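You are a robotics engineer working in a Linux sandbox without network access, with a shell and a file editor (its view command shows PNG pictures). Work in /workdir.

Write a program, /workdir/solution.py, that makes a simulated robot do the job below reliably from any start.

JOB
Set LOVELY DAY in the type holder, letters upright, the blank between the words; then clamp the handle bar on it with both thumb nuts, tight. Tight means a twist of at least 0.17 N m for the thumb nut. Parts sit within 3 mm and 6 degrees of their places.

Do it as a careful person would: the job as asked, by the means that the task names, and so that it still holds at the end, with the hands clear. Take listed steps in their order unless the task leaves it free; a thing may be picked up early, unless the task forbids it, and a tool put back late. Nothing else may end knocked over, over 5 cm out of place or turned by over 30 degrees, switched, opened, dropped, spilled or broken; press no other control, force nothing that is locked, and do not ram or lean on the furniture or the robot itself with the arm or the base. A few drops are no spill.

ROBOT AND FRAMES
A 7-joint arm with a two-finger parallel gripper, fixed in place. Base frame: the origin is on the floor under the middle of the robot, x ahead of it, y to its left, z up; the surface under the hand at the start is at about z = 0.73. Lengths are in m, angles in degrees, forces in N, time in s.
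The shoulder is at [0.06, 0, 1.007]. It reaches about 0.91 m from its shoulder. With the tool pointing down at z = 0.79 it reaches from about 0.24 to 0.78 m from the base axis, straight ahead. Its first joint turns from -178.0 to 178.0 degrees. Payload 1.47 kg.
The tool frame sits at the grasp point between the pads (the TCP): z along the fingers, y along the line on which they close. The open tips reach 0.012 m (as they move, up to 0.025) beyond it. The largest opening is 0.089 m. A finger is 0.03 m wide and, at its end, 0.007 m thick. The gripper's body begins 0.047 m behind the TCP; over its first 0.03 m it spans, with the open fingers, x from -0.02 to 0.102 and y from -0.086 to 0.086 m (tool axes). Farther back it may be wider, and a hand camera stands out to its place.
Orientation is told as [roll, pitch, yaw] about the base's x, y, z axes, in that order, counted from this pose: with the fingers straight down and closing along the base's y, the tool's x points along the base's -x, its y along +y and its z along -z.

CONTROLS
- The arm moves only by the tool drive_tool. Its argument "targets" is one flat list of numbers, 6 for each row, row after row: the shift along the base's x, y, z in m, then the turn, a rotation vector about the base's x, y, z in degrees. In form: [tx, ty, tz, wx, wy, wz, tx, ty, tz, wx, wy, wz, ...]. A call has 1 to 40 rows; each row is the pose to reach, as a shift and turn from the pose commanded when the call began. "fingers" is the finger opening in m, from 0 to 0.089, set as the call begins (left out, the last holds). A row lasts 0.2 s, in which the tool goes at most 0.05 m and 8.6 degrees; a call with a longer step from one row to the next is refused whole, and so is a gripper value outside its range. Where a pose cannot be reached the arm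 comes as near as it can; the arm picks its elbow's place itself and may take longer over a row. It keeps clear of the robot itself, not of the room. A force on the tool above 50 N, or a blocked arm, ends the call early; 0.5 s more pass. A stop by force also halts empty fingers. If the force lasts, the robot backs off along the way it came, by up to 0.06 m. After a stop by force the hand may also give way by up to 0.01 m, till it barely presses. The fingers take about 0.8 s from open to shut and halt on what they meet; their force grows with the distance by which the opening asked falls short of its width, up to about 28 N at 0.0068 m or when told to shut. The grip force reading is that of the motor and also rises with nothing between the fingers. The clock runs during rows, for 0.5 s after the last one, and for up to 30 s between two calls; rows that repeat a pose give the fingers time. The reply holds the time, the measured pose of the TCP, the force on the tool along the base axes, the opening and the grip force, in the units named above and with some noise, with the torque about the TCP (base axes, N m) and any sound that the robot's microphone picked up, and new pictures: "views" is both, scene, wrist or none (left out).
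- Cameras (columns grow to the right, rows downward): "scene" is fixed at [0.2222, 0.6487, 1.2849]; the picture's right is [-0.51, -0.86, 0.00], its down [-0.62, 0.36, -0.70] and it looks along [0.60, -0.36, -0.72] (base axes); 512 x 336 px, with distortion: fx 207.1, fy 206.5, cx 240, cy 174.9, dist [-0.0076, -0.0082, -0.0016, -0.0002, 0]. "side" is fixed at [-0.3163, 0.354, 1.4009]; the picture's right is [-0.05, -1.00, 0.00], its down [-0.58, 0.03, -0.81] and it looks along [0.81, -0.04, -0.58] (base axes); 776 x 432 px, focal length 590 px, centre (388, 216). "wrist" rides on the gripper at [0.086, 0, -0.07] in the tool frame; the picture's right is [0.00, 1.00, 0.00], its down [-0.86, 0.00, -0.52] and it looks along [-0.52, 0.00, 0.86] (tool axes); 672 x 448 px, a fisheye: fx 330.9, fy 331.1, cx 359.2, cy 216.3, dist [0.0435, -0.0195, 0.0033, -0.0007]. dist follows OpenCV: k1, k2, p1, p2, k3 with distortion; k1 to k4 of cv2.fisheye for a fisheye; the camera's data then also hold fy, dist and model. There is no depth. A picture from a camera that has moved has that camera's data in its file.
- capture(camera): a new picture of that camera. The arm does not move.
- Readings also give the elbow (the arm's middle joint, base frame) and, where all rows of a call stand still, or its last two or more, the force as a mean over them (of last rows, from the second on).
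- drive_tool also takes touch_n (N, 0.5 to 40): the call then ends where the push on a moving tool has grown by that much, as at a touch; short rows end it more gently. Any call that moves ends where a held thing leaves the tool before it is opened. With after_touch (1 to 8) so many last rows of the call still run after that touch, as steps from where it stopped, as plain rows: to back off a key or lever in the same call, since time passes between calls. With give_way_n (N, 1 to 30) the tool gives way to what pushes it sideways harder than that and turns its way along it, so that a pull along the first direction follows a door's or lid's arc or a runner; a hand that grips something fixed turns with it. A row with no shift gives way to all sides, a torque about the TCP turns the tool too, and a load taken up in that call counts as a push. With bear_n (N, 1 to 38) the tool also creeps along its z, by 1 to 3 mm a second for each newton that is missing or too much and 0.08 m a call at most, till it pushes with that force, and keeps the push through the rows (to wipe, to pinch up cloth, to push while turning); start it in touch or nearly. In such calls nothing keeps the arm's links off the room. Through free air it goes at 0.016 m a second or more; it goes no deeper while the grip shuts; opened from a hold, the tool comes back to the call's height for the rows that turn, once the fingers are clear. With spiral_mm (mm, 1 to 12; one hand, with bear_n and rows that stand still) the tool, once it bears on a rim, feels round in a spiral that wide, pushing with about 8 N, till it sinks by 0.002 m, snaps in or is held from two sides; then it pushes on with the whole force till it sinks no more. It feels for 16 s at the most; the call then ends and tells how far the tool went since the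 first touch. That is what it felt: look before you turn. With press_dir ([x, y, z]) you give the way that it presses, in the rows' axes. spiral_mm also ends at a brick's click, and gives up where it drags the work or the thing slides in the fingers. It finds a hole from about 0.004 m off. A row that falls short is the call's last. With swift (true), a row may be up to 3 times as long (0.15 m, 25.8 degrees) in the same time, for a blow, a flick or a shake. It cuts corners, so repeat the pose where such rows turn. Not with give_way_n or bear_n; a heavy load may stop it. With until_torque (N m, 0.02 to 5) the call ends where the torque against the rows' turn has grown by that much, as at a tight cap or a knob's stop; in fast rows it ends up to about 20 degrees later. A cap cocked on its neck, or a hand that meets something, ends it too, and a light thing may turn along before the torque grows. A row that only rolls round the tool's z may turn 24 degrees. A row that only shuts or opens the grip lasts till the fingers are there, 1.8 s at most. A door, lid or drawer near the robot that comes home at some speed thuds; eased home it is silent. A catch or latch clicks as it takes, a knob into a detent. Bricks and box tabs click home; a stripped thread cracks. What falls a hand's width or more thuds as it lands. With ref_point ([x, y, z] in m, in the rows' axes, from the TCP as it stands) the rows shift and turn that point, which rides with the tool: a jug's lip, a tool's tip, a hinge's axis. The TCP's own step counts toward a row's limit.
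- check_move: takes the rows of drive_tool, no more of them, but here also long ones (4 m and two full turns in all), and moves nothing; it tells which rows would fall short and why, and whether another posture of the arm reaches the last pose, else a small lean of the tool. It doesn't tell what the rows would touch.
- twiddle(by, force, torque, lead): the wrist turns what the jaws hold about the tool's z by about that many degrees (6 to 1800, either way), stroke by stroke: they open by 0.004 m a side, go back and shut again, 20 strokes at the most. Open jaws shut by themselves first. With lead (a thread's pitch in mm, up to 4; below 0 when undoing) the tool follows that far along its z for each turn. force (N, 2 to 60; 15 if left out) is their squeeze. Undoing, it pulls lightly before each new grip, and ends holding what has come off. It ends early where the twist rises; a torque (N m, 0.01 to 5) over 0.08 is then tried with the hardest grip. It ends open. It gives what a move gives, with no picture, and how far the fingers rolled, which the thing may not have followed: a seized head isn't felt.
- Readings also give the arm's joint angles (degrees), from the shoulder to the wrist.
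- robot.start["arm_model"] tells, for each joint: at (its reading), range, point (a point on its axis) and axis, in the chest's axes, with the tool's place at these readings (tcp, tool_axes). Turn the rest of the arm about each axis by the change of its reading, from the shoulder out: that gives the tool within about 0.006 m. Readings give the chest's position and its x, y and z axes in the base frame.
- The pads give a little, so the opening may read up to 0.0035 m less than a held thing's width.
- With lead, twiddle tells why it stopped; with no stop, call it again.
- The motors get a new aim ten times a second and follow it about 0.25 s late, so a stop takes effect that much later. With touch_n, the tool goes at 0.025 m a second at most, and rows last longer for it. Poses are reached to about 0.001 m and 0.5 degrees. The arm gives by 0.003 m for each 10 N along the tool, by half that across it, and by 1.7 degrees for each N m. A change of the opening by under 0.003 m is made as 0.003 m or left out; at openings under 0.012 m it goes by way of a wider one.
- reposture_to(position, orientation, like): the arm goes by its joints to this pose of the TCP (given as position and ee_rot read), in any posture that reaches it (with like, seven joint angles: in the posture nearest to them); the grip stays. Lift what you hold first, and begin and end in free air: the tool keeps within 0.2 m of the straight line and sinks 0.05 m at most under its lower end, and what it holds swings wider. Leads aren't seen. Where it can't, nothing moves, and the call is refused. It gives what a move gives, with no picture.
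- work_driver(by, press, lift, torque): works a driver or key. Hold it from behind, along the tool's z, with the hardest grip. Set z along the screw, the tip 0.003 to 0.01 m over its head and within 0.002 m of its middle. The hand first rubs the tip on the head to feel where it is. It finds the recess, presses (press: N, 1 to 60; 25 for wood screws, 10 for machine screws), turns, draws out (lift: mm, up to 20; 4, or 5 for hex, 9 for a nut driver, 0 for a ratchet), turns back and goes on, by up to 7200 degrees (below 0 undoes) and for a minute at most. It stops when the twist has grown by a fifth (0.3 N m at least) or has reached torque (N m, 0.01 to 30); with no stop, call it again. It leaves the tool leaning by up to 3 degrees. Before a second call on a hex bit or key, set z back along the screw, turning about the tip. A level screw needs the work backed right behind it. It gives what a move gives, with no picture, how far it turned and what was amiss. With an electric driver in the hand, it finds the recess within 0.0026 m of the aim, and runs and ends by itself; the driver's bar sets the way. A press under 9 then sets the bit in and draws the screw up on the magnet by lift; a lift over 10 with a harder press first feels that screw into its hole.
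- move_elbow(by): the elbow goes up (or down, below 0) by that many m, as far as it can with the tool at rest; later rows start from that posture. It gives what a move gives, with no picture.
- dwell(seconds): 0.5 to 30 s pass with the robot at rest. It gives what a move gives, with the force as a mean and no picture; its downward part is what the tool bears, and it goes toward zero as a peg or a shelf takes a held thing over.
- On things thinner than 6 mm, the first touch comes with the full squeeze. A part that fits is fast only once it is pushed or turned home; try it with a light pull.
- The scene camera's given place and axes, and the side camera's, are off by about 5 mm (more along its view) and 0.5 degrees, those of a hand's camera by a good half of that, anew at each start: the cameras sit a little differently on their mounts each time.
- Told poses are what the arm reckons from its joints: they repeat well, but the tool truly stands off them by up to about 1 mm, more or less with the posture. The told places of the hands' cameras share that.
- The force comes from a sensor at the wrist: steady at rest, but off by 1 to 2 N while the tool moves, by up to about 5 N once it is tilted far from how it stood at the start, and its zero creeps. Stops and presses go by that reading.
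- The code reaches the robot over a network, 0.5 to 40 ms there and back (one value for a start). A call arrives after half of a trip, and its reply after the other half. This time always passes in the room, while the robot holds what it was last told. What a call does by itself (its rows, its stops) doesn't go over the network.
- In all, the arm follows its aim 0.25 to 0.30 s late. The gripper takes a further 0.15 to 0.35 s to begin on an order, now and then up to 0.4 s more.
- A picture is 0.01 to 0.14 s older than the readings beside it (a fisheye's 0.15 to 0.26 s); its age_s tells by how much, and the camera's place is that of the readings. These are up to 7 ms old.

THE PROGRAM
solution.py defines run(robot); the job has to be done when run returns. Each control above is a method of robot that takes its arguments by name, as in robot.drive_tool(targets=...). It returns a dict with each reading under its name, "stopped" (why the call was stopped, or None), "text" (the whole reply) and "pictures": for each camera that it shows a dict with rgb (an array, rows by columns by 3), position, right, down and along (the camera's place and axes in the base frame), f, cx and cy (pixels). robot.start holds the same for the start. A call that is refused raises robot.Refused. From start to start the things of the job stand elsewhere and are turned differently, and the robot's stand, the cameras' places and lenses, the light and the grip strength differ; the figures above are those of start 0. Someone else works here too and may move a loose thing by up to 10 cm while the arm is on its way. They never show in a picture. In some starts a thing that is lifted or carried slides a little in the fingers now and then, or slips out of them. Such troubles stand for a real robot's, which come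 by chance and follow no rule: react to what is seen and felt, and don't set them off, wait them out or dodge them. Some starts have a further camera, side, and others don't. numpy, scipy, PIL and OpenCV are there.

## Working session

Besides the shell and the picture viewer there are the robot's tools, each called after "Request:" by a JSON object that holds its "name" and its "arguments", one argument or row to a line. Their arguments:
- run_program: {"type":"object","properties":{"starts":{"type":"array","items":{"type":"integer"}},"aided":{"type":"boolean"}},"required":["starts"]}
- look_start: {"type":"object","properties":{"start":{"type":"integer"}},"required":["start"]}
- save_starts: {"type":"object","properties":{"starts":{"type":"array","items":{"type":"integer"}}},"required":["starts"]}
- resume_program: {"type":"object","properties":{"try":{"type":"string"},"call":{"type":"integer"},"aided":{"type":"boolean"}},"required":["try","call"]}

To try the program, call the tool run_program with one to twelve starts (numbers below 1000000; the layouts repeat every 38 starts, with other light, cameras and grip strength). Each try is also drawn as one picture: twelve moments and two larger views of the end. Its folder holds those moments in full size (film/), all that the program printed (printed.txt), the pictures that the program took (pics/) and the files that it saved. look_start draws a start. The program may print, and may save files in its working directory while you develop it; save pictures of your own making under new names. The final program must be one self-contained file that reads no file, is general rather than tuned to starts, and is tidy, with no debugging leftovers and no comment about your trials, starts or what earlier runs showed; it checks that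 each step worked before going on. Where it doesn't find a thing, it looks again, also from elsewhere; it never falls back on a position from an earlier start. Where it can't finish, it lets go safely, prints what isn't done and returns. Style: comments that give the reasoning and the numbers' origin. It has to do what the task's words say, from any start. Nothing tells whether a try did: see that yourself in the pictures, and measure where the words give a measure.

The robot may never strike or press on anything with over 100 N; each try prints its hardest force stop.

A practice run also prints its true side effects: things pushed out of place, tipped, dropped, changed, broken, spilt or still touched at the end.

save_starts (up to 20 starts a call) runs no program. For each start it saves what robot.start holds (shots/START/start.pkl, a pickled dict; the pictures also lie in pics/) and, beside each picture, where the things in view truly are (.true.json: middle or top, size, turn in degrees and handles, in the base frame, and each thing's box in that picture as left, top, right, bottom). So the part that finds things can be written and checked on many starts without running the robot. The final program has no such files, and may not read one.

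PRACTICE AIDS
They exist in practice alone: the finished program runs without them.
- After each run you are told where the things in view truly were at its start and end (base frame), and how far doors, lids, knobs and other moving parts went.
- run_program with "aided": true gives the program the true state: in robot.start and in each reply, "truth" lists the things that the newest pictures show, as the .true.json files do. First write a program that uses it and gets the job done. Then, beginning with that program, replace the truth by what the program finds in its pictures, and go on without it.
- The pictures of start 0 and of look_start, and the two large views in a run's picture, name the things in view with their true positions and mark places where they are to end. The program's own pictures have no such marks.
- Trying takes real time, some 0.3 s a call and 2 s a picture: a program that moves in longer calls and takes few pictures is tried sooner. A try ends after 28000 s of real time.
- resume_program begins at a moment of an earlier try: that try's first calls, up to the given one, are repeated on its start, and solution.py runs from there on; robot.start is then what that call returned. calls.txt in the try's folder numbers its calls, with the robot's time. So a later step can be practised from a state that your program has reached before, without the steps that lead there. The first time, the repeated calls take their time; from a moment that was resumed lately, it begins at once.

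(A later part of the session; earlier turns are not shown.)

```bash
cd /workdir/dev; cat parts/10_geometry.py parts/20_picture.py parts/30_arm.py parts/40_table.py parts/50_parts.py
```

```text
"""Set LOVELY DAY in the type holder and clamp the handle bar on it with both thumb nuts.

The hand camera surveys the table and models of the parts are fitted to its pictures. Every grasp and
every path is checked against those models and the wall before it is driven. Every step is checked by
sight or by feel, and after a mishap the table is surveyed anew.

Lengths are in m unless marked mm, angles in degrees. A pose is a 4 x 4 matrix.
"""
import itertools
from collections import Counter, namedtuple

import cv2
import numpy as np
from scipy import ndimage
from scipy.optimize import least_squares
from scipy.spatial.transform import Rotation

WORDS = "LOVELY DAY"
MM = 1e-3
TABLE = 0.73                    # height of the table's top, as told
X, Y, Z = np.eye(3)


class Trouble(Exception):
    """A step went otherwise than planned, so what is known about the table may be out of date."""


# ---------------------------------------------------------------- geometry

def spin(axis, degrees):
    """Rotation matrices about axis 0, 1 or 2, for one angle or an array of them."""
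    a = np.radians(degrees)
    i, j = (axis + 1) % 3, (axis + 2) % 3
    r = np.zeros(np.shape(a) + (3, 3))
    r[..., axis, axis] = 1
    r[..., i, i] = r[..., j, j] = np.cos(a)
    r[..., j, i], r[..., i, j] = np.sin(a), -np.sin(a)
    return r


def pose(at=(0, 0, 0), axes=np.eye(3)):
    t = np.eye(4)
    t[:3, :3], t[:3, 3] = axes, at
    return t


def turned(axis, degrees):
    return pose(axes=spin(axis, degrees))


def raised(t, by):
    return pose(by * Z) @ t


def about(point, degrees):
    """A turn about the vertical through a point."""
    return pose(point, spin(2, degrees)) @ pose(-point)


def levelled(t):
    """The pose turned about its own z until its y is level."""
    return t @ turned(2, heading(t[2, :2]))


def carry(t, points):
    return np.asarray(points) @ t[:3, :3].T + t[:3, 3]


def heading(vector):
    return np.degrees(np.arctan2(vector[1], vector[0]))


def wrap(degrees):
    return (degrees + 180) % 360 - 180


def unit(v):
    return v / (np.linalg.norm(v, axis=-1, keepdims=True) + 1e-12)


def apart(a, b):
    """Distance between the origins of two poses."""
    return np.linalg.norm(a[:3, 3] - b[:3, 3])


def turn_between(a, b):
    """Rotation vector, in base axes, that takes pose a to pose b."""
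    return Rotation.from_matrix(b[:3, :3] @ a[:3, :3].T).as_rotvec(degrees=True)


def lattice(xs, ys, z=0.0):
    """Points of a level grid, rows by columns by 3."""
    x, y = np.meshgrid(xs, ys)
    return np.dstack([x, y, np.full(x.shape, z)])


inverse = np.linalg.inv


def boxes(*spans):
    """Boxes from (x0, x1, y0, y1, z0, z1) in mm, each as the map that stretches the cube of +-1 onto it."""
    spans = np.reshape(spans, (-1, 3, 2)) * MM
    return np.array([pose(s.mean(1), np.diag(np.ptp(s, axis=1) / 2)) for s in spans]).reshape(-1, 4, 4)


def extent(solids, direction):
    """How far some boxes reach along a direction."""
    along = direction @ solids[:, :3]
    return (along[:, 3] + abs(along[:, :3]).sum(1)).max()


def clearance(a, b):
    """Least gap between two sets of boxes, by separating axes: never more than the true gap."""
    if not len(a) or not len(b):
        return np.inf
    a, b = np.broadcast_arrays(a[:, None, :3].swapaxes(2, 3), b[None, :, :3].swapaxes(2, 3))
    edges = np.concatenate([a[:, :, :3], b[:, :, :3]], 2)
    crossed = np.cross(a[:, :, [0, 0, 0, 1, 1, 1, 2, 2, 2]], b[:, :, [0, 1, 2] * 3])
    axes = unit(np.concatenate([edges, crossed], 2))
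    between = abs(axes @ (a[:, :, 3] - b[:, :, 3])[..., None])[..., 0]
    return (between - abs(axes @ edges.swapaxes(2, 3)).sum(3)).max(2).min()


# ---------------------------------------------------------------- pictures

def materials(rgb):
    """Masks of the materials, by log colour ratios. They count from the dull red of the table, which takes
    out the camera's cast and exposure; the limits lie midway between the values measured on the parts."""
    r, g, b = np.log(rgb + 2).transpose(2, 0, 1)
    reddish = (r - g > 0.17) & (b - g > -0.5 * (r - g)) & (b < r - 0.1) & (g > np.median(g) - 0.7)
    light, red, blue = (v - np.median(v[reddish] if reddish.any() else v) for v in (g, r - g, b - g))
    return {"table": (red > -0.17) & (abs(blue) < 0.1),
            "bare": (red > -0.08) & (red < 0.1) & (abs(blue) < 0.06),      # table beyond all doubt
            "slate": (red < -0.36) & (blue > 0.06) & (light < 0.45),
            "brown": (red < -0.12) & (blue < -0.03) & (blue > -0.2),
            "wood": (blue < -0.2) & (blue > -0.58),
            "brass": blue < -0.58,
            "rubber": (red > 0.14) & (blue > -0.2),
            "white": (red < -0.25) & (abs(blue) < 0.15) & (light > 0.2)}


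class Picture:
    """A picture with its camera. The lens follows OpenCV's models; the tiny tangential terms are left out."""

    def __init__(self, data, hand=boxes()):
        self.hand = hand                    # boxes round the hand and what it held, which hide what is behind
        axes = Rotation.from_matrix(np.transpose([data["right"], data["down"], data["along"]])).as_matrix()
        self.told = self.eye = pose(data["position"], axes)
        self.focus = np.array([data["f"], data.get("fy", data["f"])])
        self.centre = np.array([data["cx"], data["cy"]])
        self.fisheye = data.get("model") == "fisheye"
        self.bend = list(data.get("dist", [0, 0]))[:4 if self.fisheye else 2]

        rgb = np.asarray(data["rgb"], np.float32)
        self.size = np.array(rgb.shape[1::-1])
        self.ink = rgb[..., 1:].mean(2)     # without red, a label's red underline is as dark as its letter
        soft = cv2.GaussianBlur(rgb, (0, 0), 0.8)
        self.blue = np.log(soft[..., 2] + 2)
        self.masks = materials(soft)
        across, down = (cv2.Sobel(soft, cv2.CV_32F, *d) / 8 / np.median(soft) for d in ((1, 0), (0, 1)))
        self.edges = np.dstack([(down * down).sum(2), -2 * (across * down).sum(2), (across * across).sum(2)])

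    def project(self, points):
        """Pixel coordinates of points in the base frame; far outside for what the lens cannot see."""
        p = np.float32((points - self.eye[:3, 3]) @ self.eye[:3, :3])
        aside = np.hypot(p[..., 0], p[..., 1]) + 1e-9
        angle = np.arctan2(aside, p[..., 2])
        r = angle if self.fisheye else np.tan(np.minimum(angle, 1.1))
        r = np.where(angle < 1.03, r * np.polyval(self.bend[::-1] + [1], r * r), 9)
        return p[..., :2] * (r / aside)[..., None] * self.focus + self.centre

    def sample(self, layer, points):
        """A layer of this picture at points in the base frame; zero outside the picture."""
        return lookup(layer, self.project(points))

    def sees(self, points, solids=boxes()):
        """Which points are in the picture and hidden neither by the hand nor by some boxes."""
        seen = (abs(self.project(points) - self.size / 2) < self.size / 2 - 3).all(-1)
        for box in inverse(np.concatenate([self.hand, solids])):
            eye = carry(box, self.eye[:3, 3])
            ray = carry(box, points[seen]) - eye
            enters, leaves = ((-np.sign(ray) - eye) / ray).max(1), ((np.sign(ray) - eye) / ray).min(1)
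            seen[seen] = (enters < 0) | (enters > np.minimum(leaves, 1))
        return seen

    def outline(self, points):
        """The pixels within the convex outline of some points, with a rim of two."""
        uv = np.int32(np.clip(self.project(points), -2000, 2000).round()).reshape(-1, 2)
        mask = cv2.fillConvexPoly(np.zeros(self.size[::-1], np.uint8), cv2.convexHull(uv), 1)
        return cv2.dilate(mask, np.ones((5, 5))) > 0

    def detail(self, points):
        """Pixels to the mm at some points."""
        return self.focus[0] * MM / np.linalg.norm(points - self.eye[:3, 3], axis=-1)


def lookup(layer, uv):
    flat = np.float32(uv).reshape(-1, 2)
    rows = np.resize(flat, (len(flat) // 1024 + 1, 1024, 2))        # remap wants a picture of moderate sides
    values = cv2.remap(np.float32(layer), rows, None, cv2.INTER_LINEAR)
    return values.reshape(-1, *layer.shape[2:])[:len(flat)].reshape(uv.shape[:-1] + layer.shape[2:])


# ---------------------------------------------------------------- the arm

DOWN = pose(axes=np.diag([-1.0, 1, -1]))    # the tool's axes at roll = pitch = yaw = 0
TIPS = 25 * MM                              # the nearly shut tips reach this far beyond the TCP, as told
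WIDE = 0.089                                # largest opening, as told


def hand_boxes(opening, shut=None):
    """Boxes round the hand in the tool frame, measured in pictures and by touch.

    With shut, they take in the room that the fingers sweep on their way to that width.
    """
    w, inner = opening / MM / 2, (shut or opening) / MM / 2
    fingers = [(-15.5, 15.5, *sorted((s * inner, s * (w + thick))), back, front)
               for thick, back, front in ((7, 5, 25), (13, -25, 5)) for s in (1, -1)]
    links, knuckles = w + 33, 57 + 0.66 * w
    return boxes(*fingers, (-18, 18, -links, links, -47, -22), (-22, 22, -knuckles, knuckles, -85, -45),
                 (-38, 38, -50, 50, -150, -65), (-55, 0, -16, 16, -125, -74),     # body and its junction box
                 (68, 100, -15, 15, -95, -60), (30, 108, -15, 15, -120, -82),     # camera and its stalk
                 (-52, 52, -52, 52, -290, -150))                                  # wrist


class Kinematics:
    """The arm's joints turn about z, y, z, y, z, y, z, and the first three meet in the shoulder."""

    def __init__(self, start):
        model = start["arm_model"]
        back, points = np.eye(4), []        # undo the joints one by one to get the links at zero angles
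        for angle, point, axis in zip(model["at"], model["point"], model["axis"]):
            point, axis = carry(back, point), unit(back[:3, :3] @ axis)
            undo = Rotation.from_rotvec(-angle * axis, degrees=True).as_matrix()
            back = pose(point, undo) @ pose(-point) @ back
            points.append(point)
        self.shoulder = points[1] + start["chest position"]
        links = np.diff([points[1], points[3], points[5], carry(back, model["tcp"])], axis=0) * [1, 0, 1]
        self.upper, self.fore, self.hand = links
        self.limits = np.array(model["range"])

    def forward(self, q):
        """The tool's pose and the places of elbow and wrist at joint angles q."""
        r = spin(2, q[0]) @ spin(1, q[1]) @ spin(2, q[2])
        elbow = self.shoulder + r @ self.upper
        r = r @ spin(1, q[3])
        wrist = elbow + r @ self.fore
        r = r @ spin(2, q[4]) @ spin(1, q[5])
        return pose(wrist + r @ self.hand, r @ spin(2, q[6] + 180)), elbow, wrist

    def postures(self, tool):
        """All joint angles that give a pose: with the last joint chosen, the others follow in closed form."""
        q7 = np.arange(*self.limits[6], 0.5)
        r6 = tool[:3, :3] @ spin(2, -q7 - 180)
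        reach = tool[:3, 3] - r6 @ self.hand - self.shoulder
        upper, fore = np.linalg.norm(self.upper), np.linalg.norm(self.fore)
        bend = ((reach ** 2).sum(1) - upper ** 2 - fore ** 2) / (2 * upper * fore)
        q4 = np.degrees(np.arccos(np.clip(bend, -1, 1))) + heading(self.upper[::-2]) - heading(self.fore[::-2])
        in_fore = spin(1, -q4) @ self.upper + self.fore
        in_hand = np.einsum("nji,nj->ni", r6, reach)
        lean = in_fore[:, 2] / np.hypot(in_hand[:, 0], in_hand[:, 2])
        real = (abs(bend) < 1) & (abs(lean) < 1)
        q7, r6, reach, q4, in_fore, in_hand, lean = (v[real] for v in (q7, r6, reach, q4, in_fore, in_hand, lean))
        found = []
        for wrist_side, shoulder_side in itertools.product((1, -1), repeat=2):
            q6 = wrap(np.degrees(np.arctan2(-in_hand[:, 0], in_hand[:, 2]) + wrist_side * np.arccos(lean)))
            r5 = r6 @ spin(1, -q6)
            q5 = -heading(np.einsum("nji,nj->in", r5, reach) * in_fore[:, 0])
            r3 = r5 @ spin(2, -q5) @ spin(1, -q4)
            q1 = heading(shoulder_side * r3[:, :, 2].T)
            q2 = shoulder_side * np.degrees(np.arccos(np.clip(r3[:, 2, 2], -1, 1)))
            q3 = heading(shoulder_side * (r3[:, 2] * [-1, 1, 0]).T)
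            found.append(np.c_[q1, q2, q3, q4, q5, q6, q7])
        return np.vstack(found)

    def solve(self, tool):
        """The plainest posture for a pose (elbow up, joints off their stops) and its strain, or (None, inf)."""
        q = self.postures(tool)
        room = np.minimum(q - self.limits[:, 0], self.limits[:, 1] - q)
        swung = abs(wrap(q[:, 0] - heading(tool[:3, 3] - self.shoulder)))
        good = (room.min(1) > 5) & (abs(q[:, 2]) < 70) & (abs(q[:, 4]) < 110) & (swung < 70) & (q[:, 3] > 30)
        good &= abs(q[:, 0]) < 107          # a mast on a rear corner of the stand is in the way beyond that
        good &= abs(heading(tool[:3, 3] - self.shoulder)) < 107
        if not good.any():
            return None, np.inf
        q, room = q[good], room[good]
        strain = (q[:, 4] / 60) ** 2 + (q[:, 2] / 30) ** 2 + (np.maximum(0, 2 - room / 10) ** 2).sum(1)
        return q[strain.argmin()], strain.min()


class Arm:
    """Drives the robot, and keeps the hand and what it holds clear of the scene on the way."""

    def __init__(self, robot, scene):
        self.robot, self.scene = robot, scene
        self.kinematics = Kinematics(robot.start)
        self.note(robot.start)
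        self.aim = self.at                  # the pose last commanded, from which rows count
        self.load = boxes()                 # what is held, in the tool frame

    def note(self, reply):
        self.reply = reply
        self.at = pose(reply["position"], Rotation.from_euler("xyz", reply["ee_rot"], degrees=True).as_matrix()) @ DOWN
        self.force = np.array(reply.get("mean force", reply["contact_force"]))
        self.width = reply["width"]

    def drive(self, poses, **options):
        """One row to each pose. Tells whether the last one was reached."""
        rows = [np.r_[t[:3, 3] - self.aim[:3, 3], turn_between(self.aim, t)] for t in poses]
        self.note(self.robot.drive_tool(targets=np.ravel(rows).tolist(), **options))
        reached = not self.reply["stopped"] and apart(self.at, poses[-1]) < 4 * MM
        self.aim = poses[-1] if reached else self.at
        return reached

    def line(self, goal, step=0.04, **options):
        """Straight to a pose, within the limits of 0.05 m and 8.6 degrees a row and 40 rows a call."""
        shift, turn = goal[:3, 3] - self.aim[:3, 3], turn_between(self.aim, goal)
        rows = int(min(39, max(np.linalg.norm(shift) / step, np.linalg.norm(turn) / 8))) + 1
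        return self.drive([pose(self.aim[:3, 3] + k * shift,
                                Rotation.from_rotvec(k * turn, degrees=True).as_matrix() @ self.aim[:3, :3])
                           for k in np.arange(1, rows + 1) / rows], **options)

    def fingers(self, opening):
        self.drive([self.aim], fingers=opening)

    def picture(self):
        """A wrist picture after a still row, since a picture is up to 0.26 s older than its readings."""
        self.drive([self.aim], views="wrist")
        return Picture(self.reply["pictures"]["wrist"], self.at @ hand_boxes(self.width))

    def body(self, q, opening):
        """Boxes round the hand, the wrist and the forearm at joint angles q."""
        tool, elbow, wrist = self.kinematics.forward(q)
        knots = [pose(wrist + k * (elbow - wrist), 0.05 * np.eye(3)) for k in (0, 0.3)]
        return np.concatenate([tool @ hand_boxes(opening), knots])

    def above(self, tool, load):
        """A pose lifted until the hand and its load are in free air."""
        lowest = -extent(tool @ np.concatenate([hand_boxes(0.03), load]), -Z)
        return raised(tool, max(0, self.scene.sky - lowest))

    def porch(self, tool):
        """The pose drawn back until 40 mm from the wall: moves by the joints are too rough for less."""
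        solids = tool @ np.concatenate([hand_boxes(self.width), self.load])
        lacking = 40 * MM - clearance(solids, self.scene.wall)
        return pose(-lacking * self.scene.table[:3, 1]) @ tool if lacking > 5 * MM else tool

    def way_is_clear(self, first, last):
        """reposture_to runs straight through joint space; it is followed here in steps of 4 degrees."""
        solids = self.scene.solids()
        for q in np.linspace(first, last, int(abs(last - first).max() / 4) + 3)[1:-1]:
            moving = np.concatenate([self.body(q, self.width), self.kinematics.forward(q)[0] @ self.load])
            if (-extent(moving, -Z) < self.scene.sky - 6 * MM or clearance(moving, solids) < 6 * MM
                    or clearance(moving, self.scene.wall) < 22 * MM):
                return False
        return True

    def open_air(self, tool):
        """A waypoint for a pose: the fingers straight down, over the table, well in from the wall and its ends."""
        table = self.scene.table
        foot, along = carry(inverse(table), [self.kinematics.shoulder, tool[:3, 3]])[:, 0]
        return pose(carry(table, (foot + 0.6 * (along - foot), -0.07, 0.17)), spin(2, heading(tool[:3, 1]) - 90)) @ DOWN

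    def travel(self, goal):
        """From free air to a pose in free air, by the first clear one of a few routes. False if none is."""
        leave, arrive = self.porch(self.aim), self.porch(goal)
        if apart(leave, self.aim) > 0:
            self.line(leave)
        routes = ([], [raised(arrive, 0.03)], [raised(leave, 0.03), raised(arrive, 0.03)], [self.open_air(arrive)],
                  [self.open_air(leave)], [self.open_air(leave), self.open_air(arrive)],
                  [raised(leave, 0.03), self.open_air(leave), self.open_air(arrive), raised(arrive, 0.03)])
        for route in routes:
            route = route + [arrive]
            joints = [np.array(self.reply["joint angles"])] + [self.kinematics.solve(t)[0] for t in route]
            if any(q is None for q in joints) or not all(map(self.way_is_clear, joints, joints[1:])):
                continue
            try:
                for tool, q in zip(route, joints[1:]):
                    self.jump(tool, q)
            except self.robot.Refused:
                if tool is arrive:
                    return False
                continue
            if apart(arrive, goal) > 0 and not self.line(goal, touch_n=10):
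                self.line(arrive)
                raise Trouble("the hand was held up near the wall")
            return True
        return False

    def jump(self, tool, q):
        angles = Rotation.from_matrix((tool @ DOWN)[:3, :3]).as_euler("xyz", degrees=True)
        self.note(self.robot.reposture_to(position=tool[:3, 3].tolist(), orientation=angles.tolist(), like=q.tolist()))
        self.aim = tool
        if self.reply["stopped"] or apart(self.at, tool) > 10 * MM:
            self.aim = self.at
            raise Trouble((self.reply["stopped"] or "the arm was held up on its way").split(";")[0])


# ---------------------------------------------------------------- the table and the wall

def largest_patch(mask):
    patches, _ = ndimage.label(ndimage.binary_opening(mask, iterations=3))
    return patches == 1 + np.bincount(patches.ravel(), minlength=2)[1:].argmax()


def table_round(points):
    """The table's top round some points: a pose (x along it, y toward the wall), half length and half width."""
    if len(points) < 2000:
        raise Trouble("the table is not in sight")
    centre, size, angle = cv2.minAreaRect(np.float32(points[:, :2]))
    angle += 90 * (size[1] > size[0])
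    angle += 180 * (np.dot(spin(2, angle)[:2, 1], centre) < 0)
    return pose((*centre, TABLE), spin(2, angle)), np.sort(size)[::-1] / 2


def guess_table(pictures):
    """A first idea of the table, from all that any picture shows of it."""
    grid = lattice(*[np.arange(-1, 1.1, 5 * MM)] * 2, TABLE)
    tops = [largest_patch(picture.sample(picture.masks["table"], grid) > 0.5) for picture in pictures]
    return table_round(grid[largest_patch(np.any(tops, 0))])


class Scene:
    """What is known to stand where."""

    def __init__(self):
        self.things = []

    def set_table(self, table, half, wall_gap):
        self.table, self.half = table, half
        x, y = half / MM
        y += wall_gap / MM
        # Higher up, the wall carries a light switch. What stands beyond the table's ends is not known.
        self.wall = table @ boxes((-2000, 2000, y, y + 200, -100, 1000), (-2000, 2000, y - 20, y, 330, 1000))
        self.furniture = table @ boxes((-2000, 2000, -2000, 2000, -200, 0), (x + 100, 2000, -500, y, 0, 250),
                                       (-2000, -x - 100, -500, y, 0, 250))

    def all(self, *kinds):
        return [thing for thing in self.things if thing.kind in kinds]

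    @property
    def sky(self):
        """The height from which on the air is free: 15 mm over the tallest thing, or over the 55 mm of the bar."""
        return max([TABLE + 55 * MM] + [extent(thing.solids, Z) for thing in self.things]) + 15 * MM

    def has_room(self, solids):
        """Whether some boxes lie over the table, well in from its edges."""
        solids = inverse(self.table) @ solids
        return all(extent(solids, side * axis) < half - 25 * MM
                   for axis, half in zip((X, Y), self.half) for side in (1, -1))

    def solids(self, but=()):
        """Boxes round everything but the wall and some things; the table comes first."""
        return np.concatenate([self.furniture] + [t.solids for t in self.things if t not in but])


# ---------------------------------------------------------------- the parts
# Sizes are in mm, measured in pictures. A part's origin is its middle, or for the long parts the middle of its foot.

def line(a, b, faces=(Z, -Z), radius=0):
    """An edge as rows of point, direction, the normals of the faces that meet in it, and a rod's radius."""
    a, b = np.multiply([a, b], MM)
    length = np.linalg.norm(b - a)
    count = int(np.sqrt(length / MM) * 1.2) + 1
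    return np.array([[*(a + k * (b - a)), *unit(b - a), *faces[0], *faces[1], radius * MM]
                     for k in (np.arange(count) + 0.5) / count])


def prism(corners, foot, top, rim_only=False):
    """Edges of an upright prism, from its corners in counter-clockwise order."""
    corners = np.c_[corners, np.zeros(len(corners))]
    nexts = np.roll(corners, -1, 0)
    out = unit(np.cross(nexts - corners, Z))
    edges = [line(a + top * Z, b + top * Z, (Z, Z if rim_only else n)) for a, b, n in zip(corners, nexts, out)]
    if not rim_only:
        edges += [line(a + foot * Z, b + foot * Z, (-Z, n)) for a, b, n in zip(corners, nexts, out)]
        if len(corners) == 4:
            edges += [line(a + foot * Z, a + top * Z, n) for a, *n in zip(corners, out, np.roll(out, 1, 0))]
    return np.vstack(edges)


def oblong(length, width, x=0):
    return np.array([(-1, -1), (1, -1), (1, 1), (-1, 1)]) * [length / 2, width / 2] + [x, 0]


def circle(diameter, x=0, sides=16):
    return spin(2, np.arange(sides) * 360 / sides)[:, :2, 0] * diameter / 2 + [x, 0]


def rod(a, b, diameter):
    return np.vstack([line(a, b, radius=side * diameter / 2) for side in (1, -1)])


def placed(where, edges):
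    vectors = edges[:, :12].reshape(-1, 4, 3) @ where[:3, :3].T
    vectors[:, 0] += where[:3, 3]
    return np.c_[vectors.reshape(-1, 12), edges[:, 12]]


class Kind:
    """The first of the solids is the body. The others hide little: they are thin or, like the bar's plate, clear."""

    def __init__(self, name, solids, *edges):
        self.name, self.solids, self.edges = name, solids, np.vstack(edges)


ENDS = (-1, 1)
STUD = 119                                  # the studs stand this far from the holder's middle
MOUNTED = 35                                # height of the bar's plate when it lies on the letters
POCKETS = np.arange(-90, 91, 20)
TALL = 33.5                                 # a letter block: 30 of wood on 3.5 of rubber
LETTER = Kind("letter block", boxes((-8, 8, -10, 10, -TALL / 2, TALL / 2)),
              prism(oblong(16, 20), TALL / 2 - 30, TALL / 2))
BLANK = Kind("blank block", boxes((-8, 8, -10, 10, -15, 15)), prism(oblong(16, 20), -15, 15))
NUT = Kind("thumb nut", boxes((-12, 12, -12, 12, -3.2, 8.5), (-6, 6, -6, 6, -8.5, -3.2)),       # a wheel on a hub
           prism(circle(24.7), -3.2, 8.5), rod((0, 0, -3.2), (0, 0, 8.5), 24.7),
           prism(circle(6.8, sides=8), 0, 8.5, True), prism(circle(12, sides=8), -8.5, -8.5)[16:])
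HOLDER = Kind("type holder",
              boxes((-132, 132, -26, 26, 0, 20.3), *[(e * STUD - 3, e * STUD + 3, -3, 3, 20, 52) for e in ENDS]),
              prism(oblong(264, 52), 0, 20.3), *[prism(oblong(18.2, 22.2, x), 0, 20.3, True) for x in POCKETS],
              *[rod((e * STUD, 0, 22), (e * STUD, 0, 50), 6) for e in ENDS])
GRIP = pose((0, 0, 45.7 * MM))              # the middle of the bar's grip
BAR = Kind("handle bar",
           boxes((-51, 51, -9, 9, 37, 55), (-132, 132, -13, 13, 0, 8), (-103, 103, -3, 3, 8, 49)),
           prism(oblong(264, 26), 0, 7.5, True), rod((-51, 0, 45.7), (51, 0, 45.7), 18),
           placed(GRIP @ turned(1, 90), prism(circle(18, sides=8), -51, 51)),
           *[edges for e in ENDS for edges in (
               prism(circle(7.4, e * STUD, 8), 0, 7.5, True), rod((e * 53, 0, 45.7), (e * 92, 0, 45.7), 5),
               rod((e * 100, 0, 10), (e * 100, 0, 38), 5))])
REST = Kind("type rest", boxes((-80, 80, -85, 85, 0, 18)), prism(oblong(160, 170), 0, 18))
NUT_BLOCK = Kind("nut block",
                 boxes((-65, 65, -25, 25, 0, 12), *[(e * 35 - 3, e * 35 + 3, -3, 3, 12, 22) for e in ENDS]),
                 prism(oblong(130, 50), 0, 12))


class Thing:
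    def __init__(self, kind, where, letter=None):
        self.kind, self.pose, self.letter = kind, where, letter

    @property
    def solids(self):
        return self.pose @ self.kind.solids

    @property
    def at(self):
        return self.pose[:3, 3]

    @property
    def upright(self):
        return self.pose[2, 2] > np.cos(np.radians(6))


def bodies(things):
    return np.reshape([thing.solids[0] for thing in things], (-1, 4, 4))


def arc(x, y, rx, ry, first, last):
    return [(x + rx * c, y + ry * s) for c, s in spin(2, np.linspace(first, last, 16))[:, :2, 0]]


# The labels' type: height of the letter, width of its strokes, and the strokes, about the label's middle.
STROKES = {
    "L": (12, 2.3, [[(-2.9, 9), (-2.9, -4.05), (3.7, -4.05)]]),
    "O": (10.4, 1.8, [arc(0, 1.05, 3.9, 4.15, 0, 360)]),
    "V": (10.7, 2.1, [[(-4.4, 7.4), (0, -4), (4.4, 7.4)]]),
    "E": (10.7, 1.9, [[(3.5, 5.45), (-3.1, 5.45), (-3.1, -3.45), (3.7, -3.45)], [(-3.1, 1.1), (3.2, 1.1)]]),
    "Y": (10.7, 2.1, [[(-4.3, 7.4), (0, 0.6), (4.3, 7.4)], [(0, 0.6), (0, -6)]]),
    "D": (10, 1.9, [[(-0.2, 5.15), (-3.1, 5.15), (-3.1, -3.15)] + arc(-0.2, 1, 3.9, 4.15, -90, 90)]),
    "A": (10.1, 2.0, [[(-4.3, -5), (0, 5.8), (4.3, -5)], [(-2.3, -0.7), (2.3, -0.7)]]),
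}


def draw_label(height, stroke, lines):
    """The white label with its letter and the line under it, on a dark ground, at 10 pixels to the mm."""
    def pixels(points):
        return np.int32(np.round(np.add(points, 13) * 10))
    mm = np.arange(261) / 10 - 13
    ink = cv2.polylines(np.zeros((261, 261), np.uint8), [pixels(p) for p in lines], False, 1, int(stroke * 10))
    ink[abs(mm - 1) > height / 2] = 0
    cv2.rectangle(ink, pixels((-5.6, -7.9)), pixels((5.6, -6.9)), 1, -1)
    paper = np.outer(abs(mm) < 9.5, abs(mm) < 7.5)
    return cv2.GaussianBlur(np.float32(paper & (ink == 0)), (0, 0), 4.5)


LABELS = {letter: draw_label(*design) for letter, design in STROKES.items()}
FACE = lattice(np.linspace(-8.4, 8.4, 22), np.linspace(-10.2, 10.2, 27), TALL / 2).reshape(-1, 3) * MM


def pattern(values):
    """Values without their mean and scale: the dot product of two patterns is their correlation."""
    return unit(values - values.mean(-1, keepdims=True))


def label_pattern(letter, points):
    return pattern(lookup(LABELS[letter], points[..., :2] / (1.012 * MM) * 10 + 130))    # the print is 1.2 % larger
```

```bash
cd /workdir/dev; cat parts/55_fit.py parts/60_survey.py
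```

```text
# ---------------------------------------------------------------- fitting a part to pictures

def spread_out(poses, points):
    """Points of a part for each of many poses."""
    return points @ poses[:, :3, :3].swapaxes(1, 2) + poses[:, None, :3, 3]


def edge_match(edges, poses, picture):
    """For each pose, the mean contrast (0 to 1) across those edges of a part that face the camera."""
    point, along, face, other_face, radius = np.split(edges, [3, 6, 9, 12], axis=1)
    eye = np.einsum("kji,kj->ki", poses[:, :3, :3], picture.eye[:3, 3] - poses[:, :3, 3])
    view = eye[:, None] - point
    facing = np.maximum((view * face).sum(2), (view * other_face).sum(2)) > 0
    point = point + radius * unit(np.cross(along, view)) if radius.any() else point
    uv = picture.project(spread_out(poses, point))
    u, v = unit(picture.project(spread_out(poses, point + along * MM)) - uv).transpose(2, 0, 1)
    contrast = np.sqrt(abs((lookup(picture.edges, uv) * np.dstack([u * u, u * v, v * v])).sum(2)))
    contrast /= contrast + 0.15             # a glaring edge is not to outweigh all the faint ones
    return (contrast * facing).sum(1) / (facing.sum(1) + 1)


def label_match(letter, poses, picture):
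    return pattern(picture.sample(picture.ink, spread_out(poses, FACE))) @ label_pattern(letter, FACE)


def label_shows(where, picture, solids=boxes()):
    face = carry(where, np.c_[oblong(13, 17), np.full(4, TALL / 2 + 1)] * MM)
    return unit(picture.eye[:3, 3] - face[0]) @ where[:3, 2] > 0.4 and picture.sees(face, solids).all()


def climb(score, start, spread, axes=np.eye(3), rounds=12):
    """The best pose near start, and its score, by a random search that narrows round its best tries.

    The spread gives the doubt about the shifts along three axes (mm) and the turns about them.
    """
    def poses(steps):
        steps = steps * spread
        out = np.tile(start, (len(steps), 1, 1))
        out[:, :3, :3] = Rotation.from_rotvec(steps[:, 3:] @ axes.T, degrees=True).as_matrix() @ start[:3, :3]
        out[:, :3, 3] += steps[:, :3] @ axes.T * MM
        return out
    dice, mean, scatter = np.random.default_rng(0), np.zeros(6), np.eye(6)
    for _ in range(rounds):
        steps = dice.multivariate_normal(np.zeros(6), scatter, 16 * np.count_nonzero(spread))
        best = steps[np.argsort(-score(poses(mean + steps)))[:len(steps) // 6]]
        mean, scatter = mean + best.mean(0), 0.25 * scatter + 0.75 * best.T @ best / len(best)
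    found = poses(mean[None])
    return found[0], score(found)[0]


def matcher(thing, pictures, solids=boxes(), most=5):
    """A score for poses of a thing near its present one, from the pictures that show most of it."""
    views = []
    for picture in pictures:
        if thing.letter and label_shows(thing.pose, picture, solids):
            views.append((3 * picture.detail(thing.at), picture, None))
        else:
            seen = picture.sees(carry(thing.pose, thing.kind.edges[:, :3]), solids)
            views.append((seen.mean() * picture.detail(thing.at) * (seen.mean() > 0.15), picture, seen))
    views = [view for view in sorted(views, key=lambda view: -view[0])[:most] if view[0] > 0]

    def score(poses):
        total = np.zeros(len(poses))
        for weight, picture, seen in views:
            total += weight * (label_match(thing.letter, poses, picture) if seen is None
                               else edge_match(thing.kind.edges[seen], poses, picture))
        return total / (sum(view[0] for view in views) or 1)
    return score


# ---------------------------------------------------------------- finding the parts

def table_grid(scene, step, height, margin=0.0):
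    x, y = scene.half + margin
    return carry(scene.table, lattice(np.arange(-x, x, step), np.arange(-y, y, step), height))


def vote(pictures, masks, points, solids=boxes(), says=None):
    """How far the pictures agree that each point lies on a mask; near pictures count for much more."""
    yes = total = np.zeros(points.shape[:-1])
    for picture, mask in zip(pictures, masks):
        weight = picture.sees(points, solids) * np.minimum(picture.detail(points), 1.5) ** 3
        weight = weight * says(picture, points) if says else weight
        yes, total = yes + weight * picture.sample(mask, points), total + weight
    return yes / (total + 0.3)


def masks_of(pictures, *materials):
    return [np.any([picture.masks[material] for material in materials], 0) for picture in pictures]


def sight_labels(picture, scene, holders):
    """The standing letter blocks in one picture: bright spots and the holder's pockets, matched with each letter."""
    grid = table_grid(scene, 2 * MM, TALL * MM, 0.02)
    blue = picture.sample(picture.blue, grid)
    bright = ndimage.gaussian_filter(blue, 3)
    spots = grid[(bright == ndimage.maximum_filter(bright, 7)) & (bright > ndimage.grey_opening(bright, 17) + 0.15)]
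    spots = np.vstack([spots] + [carry(t.pose, lattice(POCKETS, [0], TALL)[0] * MM) for t in holders])
    spots = spots[picture.sees(spots) & (picture.detail(spots) > 1)]
    disc = lattice(np.arange(-12, 13), np.arange(-12, 13)).reshape(-1, 3) * MM
    disc = disc[np.linalg.norm(disc, axis=1) < 12 * MM]
    shifts = lattice(np.arange(-4, 5), np.arange(-4, 5)).reshape(-1, 1, 3) * MM
    turns = spin(2, np.arange(0, 360, 10))
    patterns = np.array([label_pattern(letter, disc @ turns) for letter in LABELS])
    found = []
    for spot in spots:
        likeness = patterns @ pattern(picture.sample(picture.ink, spot + shifts + disc)).T
        letter, turn, shift = np.unravel_index(likeness.argmax(), likeness.shape)
        thing = Thing(LETTER, pose(spot + shifts[shift, 0] - TALL / 2 * MM * Z, turns[turn]), list(LABELS)[letter])
        if likeness.max() > 0.6 and label_shows(thing.pose, picture):
            thing.pose, match = climb(matcher(thing, [picture]), thing.pose, [0.5, 0.5, 0, 0, 0, 4], rounds=7)
            if match > 0.8:
                found.append((match, thing, picture))
    return found


def group_labels(pictures, scene, holders=()):
    """The sightings (thing, picture) of each standing letter block, the best one first."""
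    groups = []
    sightings = [s for picture in pictures for s in sight_labels(picture, scene, holders)]
    for _, thing, picture in sorted(sightings, key=lambda s: -s[0]):
        near = [g for g in groups if apart(g[0][0].pose, thing.pose) < 15 * MM]
        if not near:
            groups.append([(thing, picture)])
        elif np.linalg.norm(turn_between(near[0][0][0].pose, thing.pose)) < 10:
            near[0].append((thing, picture))
    return groups


def calibrate(groups):
    """How the camera sits askew on its mount: the pose that makes all sightings of each label agree."""
    def askew(x):
        return pose(x[:3] * MM, Rotation.from_rotvec(x[3:], degrees=True).as_matrix())

    def misfit(x):
        out = [x / [3, 3, 3, 0.3, 0.3, 0.3] * 0.2]          # the told doubts, against 0.2 mm for a sighting
        for sightings in groups:
            eyes = np.array([p.told @ askew(x) for _, p in sightings])
            rays = np.array([eye[:3, :3] @ carry(inverse(p.eye), t.at + TALL / 2 * MM * Z)
                             for eye, (t, p) in zip(eyes, sightings)])
            spots = eyes[:, :3, 3] + rays * ((TABLE + TALL * MM - eyes[:, 2, 3]) / rays[:, 2])[:, None]
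            out.append((spots - spots.mean(0))[:, :2].ravel() / MM)
        return np.concatenate(out)
    return askew(least_squares(misfit, np.zeros(6), loss="soft_l1", f_scale=0.4).x)


def read_label(thing, pictures, solids=boxes()):
    """Gives a letter block the letter, and the one of its two headings, that its label matches best."""
    pictures = [p for p in pictures if label_shows(thing.pose, p, solids)]
    fits = []
    for letter, turn in itertools.product(LABELS, (0, 180)):
        guess = Thing(LETTER, thing.pose @ turned(2, turn), letter)
        score = matcher(guess, pictures, most=3)
        fits.append((score(guess.pose[None])[0], score, guess))
    fits = [(*climb(score, guess.pose, [0.5, 0.5, 0, 0, 0, 2], guess.pose[:3, :3], rounds=6), guess.letter)
            for _, score, guess in sorted(fits, key=lambda fit: -fit[0])[:3]]
    where, match, letter = max(fits, key=lambda fit: fit[1])
    thing.pose, thing.letter = (where, letter) if match > 0.7 else (thing.pose, None)


def settle_height(thing, picture, pictures):
    """Moves a sighted letter along its line of sight, if other pictures show that it stands on something."""
    ray = thing.at + TALL / 2 * MM * Z - picture.eye[:3, 3]
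    poses = np.array([pose(ray / ray[2] * up * MM) @ thing.pose for up in range(36)])
    scores = matcher(thing, [p for p in pictures if label_shows(thing.pose, p)])(poses)
    if scores.max() > scores[:3].max() + 0.1:
        thing.pose = poses[scores.argmax()]


def find_oblong(scene, pictures, material, length, width, height):
    """The pose of the level oblong (mm) that a material fills best, and how much better than its rim."""
    grid = table_grid(scene, 2 * MM, height * MM)
    votes = np.float32(vote(pictures, masks_of(pictures, material), grid))
    offsets = lattice(*[np.arange(-150, 151, 2)] * 2)
    fits = []
    for angle in range(0, 180, 3):
        outside = (abs(offsets @ spin(2, angle))[..., :2] - [length / 2, width / 2]).max(2)
        inside, rim = outside < 0, (outside > 3) & (outside < 12)
        share = cv2.filter2D(votes, -1, inside / inside.sum() - rim / rim.sum(), borderType=cv2.BORDER_CONSTANT)
        fits.append((pose(grid.reshape(-1, 3)[share.argmax()], scene.table[:3, :3] @ spin(2, angle)), share.max()))
    return max(fits, key=lambda fit: fit[1])


def find_long_parts(scene, pictures):
    """Holder, type rest and nut block by their tops; the bar by its grip, on the table or on the holder."""
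    things = []
    for kind, material, length, width, heights in ((HOLDER, "slate", 264, 52, [20]), (REST, "brown", 160, 170, [18]),
                                                   (NUT_BLOCK, "wood", 130, 50, [12]),
                                                   (BAR, "brown", 100, 18, [46, 46 + MOUNTED])):
        where, share = max((find_oblong(scene, pictures, material, length, width, h) for h in heights),
                           key=lambda fit: fit[1])
        if share > 0.25:
            thing = Thing(kind, raised(where, -heights[0] * MM))
            thing.pose, _ = climb(matcher(thing, pictures), thing.pose, [1.5, 1.5, 0, 0, 0, 1.2])
            things.append(thing)
    return things


ATTITUDES = np.array([np.eye(3), spin(0, 180), spin(0, 90), spin(1, 90)])    # on either end, on either side


def fit_loose(kind, seed, pictures, masks, solids):
    """The pose of a nut or of a block's wood near a seed, and its match. Many poses are drawn by lot; those
    that lie best within the outlines in all pictures are judged by their edges and improved."""
    steps = np.arange(-30, 31, 2) * MM
    hull = vote(pictures, masks, seed + np.stack(np.meshgrid(steps, steps, steps, indexing="ij"), 3))
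    score = matcher(Thing(kind, pose(seed)), pictures, solids)
    dice, count, fits = np.random.default_rng(0), 20000, []
    for leaning in (False, True):
        tries = np.tile(np.eye(4), (count, 1, 1))
        tries[:, :3, 3] = seed + dice.normal(0, [3, 3, 6], (count, 3)) * MM
        tries[:, :3, :3] = (Rotation.random(count, dice).as_matrix() if leaning else
                            spin(2, dice.uniform(0, 360, count)) @ dice.choice(ATTITUDES, count))
        points = spread_out(tries, 0.93 * kind.edges[::4, :3])
        inside = ndimage.map_coordinates(hull, ((points - seed) / MM / 2 + 15).T, order=0).mean(0)
        tries = tries[np.argsort((points[..., 2].min(1) < TABLE - MM) - inside)[:1000]]
        spread = np.array([1, 1, 1, 5 * leaning, 5 * leaning, 5])
        rough = [climb(score, t, spread, rounds=5) for t in tries[np.argsort(-score(tries))[:6]]]
        fits.append(climb(score, max(rough, key=lambda fit: fit[1])[0], spread / 2))
    return fits[int(fits[1][1] > fits[0][1] + 0.03)]        # more freedom always fits a little better


def name_block(wood, pictures, solids):
    """A letter block has its label on one end of the wood and its rubber on the other; the blank has neither."""
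    solids = np.concatenate([solids, wood @ BLANK.solids])
    label = np.c_[oblong(12, 16), np.full(4, 15.5)] * MM
    rubber = np.c_[np.vstack([oblong(12, 16), oblong(6, 17), oblong(13, 8)]), np.full(12, -17)] * MM
    ends = [wood, wood @ turned(0, 180)]
    signs = [vote(pictures, masks_of(pictures, "white"), carry(end, label), solids).mean()
             + 2 * vote(pictures, masks_of(pictures, "rubber"), carry(end, rubber), solids).mean() for end in ends]
    if max(signs) < 0.25:
        return Thing(BLANK, max(ends, key=lambda end: end[2, 2]))
    thing = Thing(LETTER, ends[np.argmax(signs)] @ pose((0, 0, (15 - TALL / 2) * MM)))
    if thing.upright:
        read_label(thing, pictures)
    return thing


def find_loose(scene, pictures, things, kind, material, count):
    """Adds the nuts or blocks that stand wherever the pictures agree on their material and nothing known explains it."""
    def says(picture, points):
        eye = picture.eye[:3, 3]
        behind = eye + (points - eye) * ((TABLE - eye[2]) / (points[..., 2:] - eye[2]))
        known = picture.masks["white"].copy()
        for thing in things:
            if thing.kind in ((NUT,) if kind is NUT else (NUT, LETTER, BLANK, NUT_BLOCK)):
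                known |= picture.outline(carry(thing.pose, thing.kind.edges[:, :3]))
        # The floor is yellow too, so a point that has no table behind it tells nothing, unless it is on a stud.
        on_table = (abs(carry(inverse(scene.table), behind)[..., :2]) < scene.half).all(-1)
        return (on_table | (points[..., 2] > TABLE + 50 * MM)) * picture.sample(~known, points)

    grid = np.array([table_grid(scene, 3 * MM, h * MM) for h in (8, 15, 22, 29, 58)])
    worth = np.ones(grid.shape[:3], bool)
    worth[-1] = False
    for holder in (t for t in things if t.kind is HOLDER and kind is NUT):
        worth[-1] = np.linalg.norm(abs(carry(inverse(holder.pose), grid[-1])[..., :2]) - [STUD * MM, 0], axis=2) < 0.02
    masks = masks_of(pictures, material)
    outlines = masks if kind is NUT else masks_of(pictures, material, "rubber", "white")
    for _ in range(count + 2):
        votes = np.zeros(worth.shape)
        votes[worth] = vote(pictures, masks, grid[worth], says=says)
        worth &= votes > 0.15
        votes = ndimage.gaussian_filter(votes, (0, 2, 2))
        if not count or votes.max() < 0.35:
            break
        seed = grid.reshape(-1, 3)[votes.argmax()]
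        solids = bodies(things)
        where, match = fit_loose(kind, seed, pictures, outlines, solids)
        if match > 0.42 and all(apart(where, t.pose) > 12 * MM for t in things if t.kind in (NUT, LETTER, BLANK)):
            things.append(Thing(NUT, levelled(where)) if kind is NUT else name_block(where, pictures, solids))
            count -= 1
        else:
            worth &= np.linalg.norm(grid - seed, axis=3) > 15 * MM


def find_things(scene, pictures):
    things = find_long_parts(scene, pictures)
    for (thing, picture), *_ in group_labels(pictures, scene, [t for t in things if t.kind is HOLDER]):
        settle_height(thing, picture, pictures)
        if all(apart(thing.pose, t.pose) > 12 * MM for t in things if t.kind is LETTER):
            read_label(thing, pictures, bodies(things))
            things.append(thing)
    find_loose(scene, pictures, things, NUT, "brass", 2)
    find_loose(scene, pictures, things, BLANK, "wood", len(WORDS) - sum(t.kind is LETTER for t in things))
    return things
```

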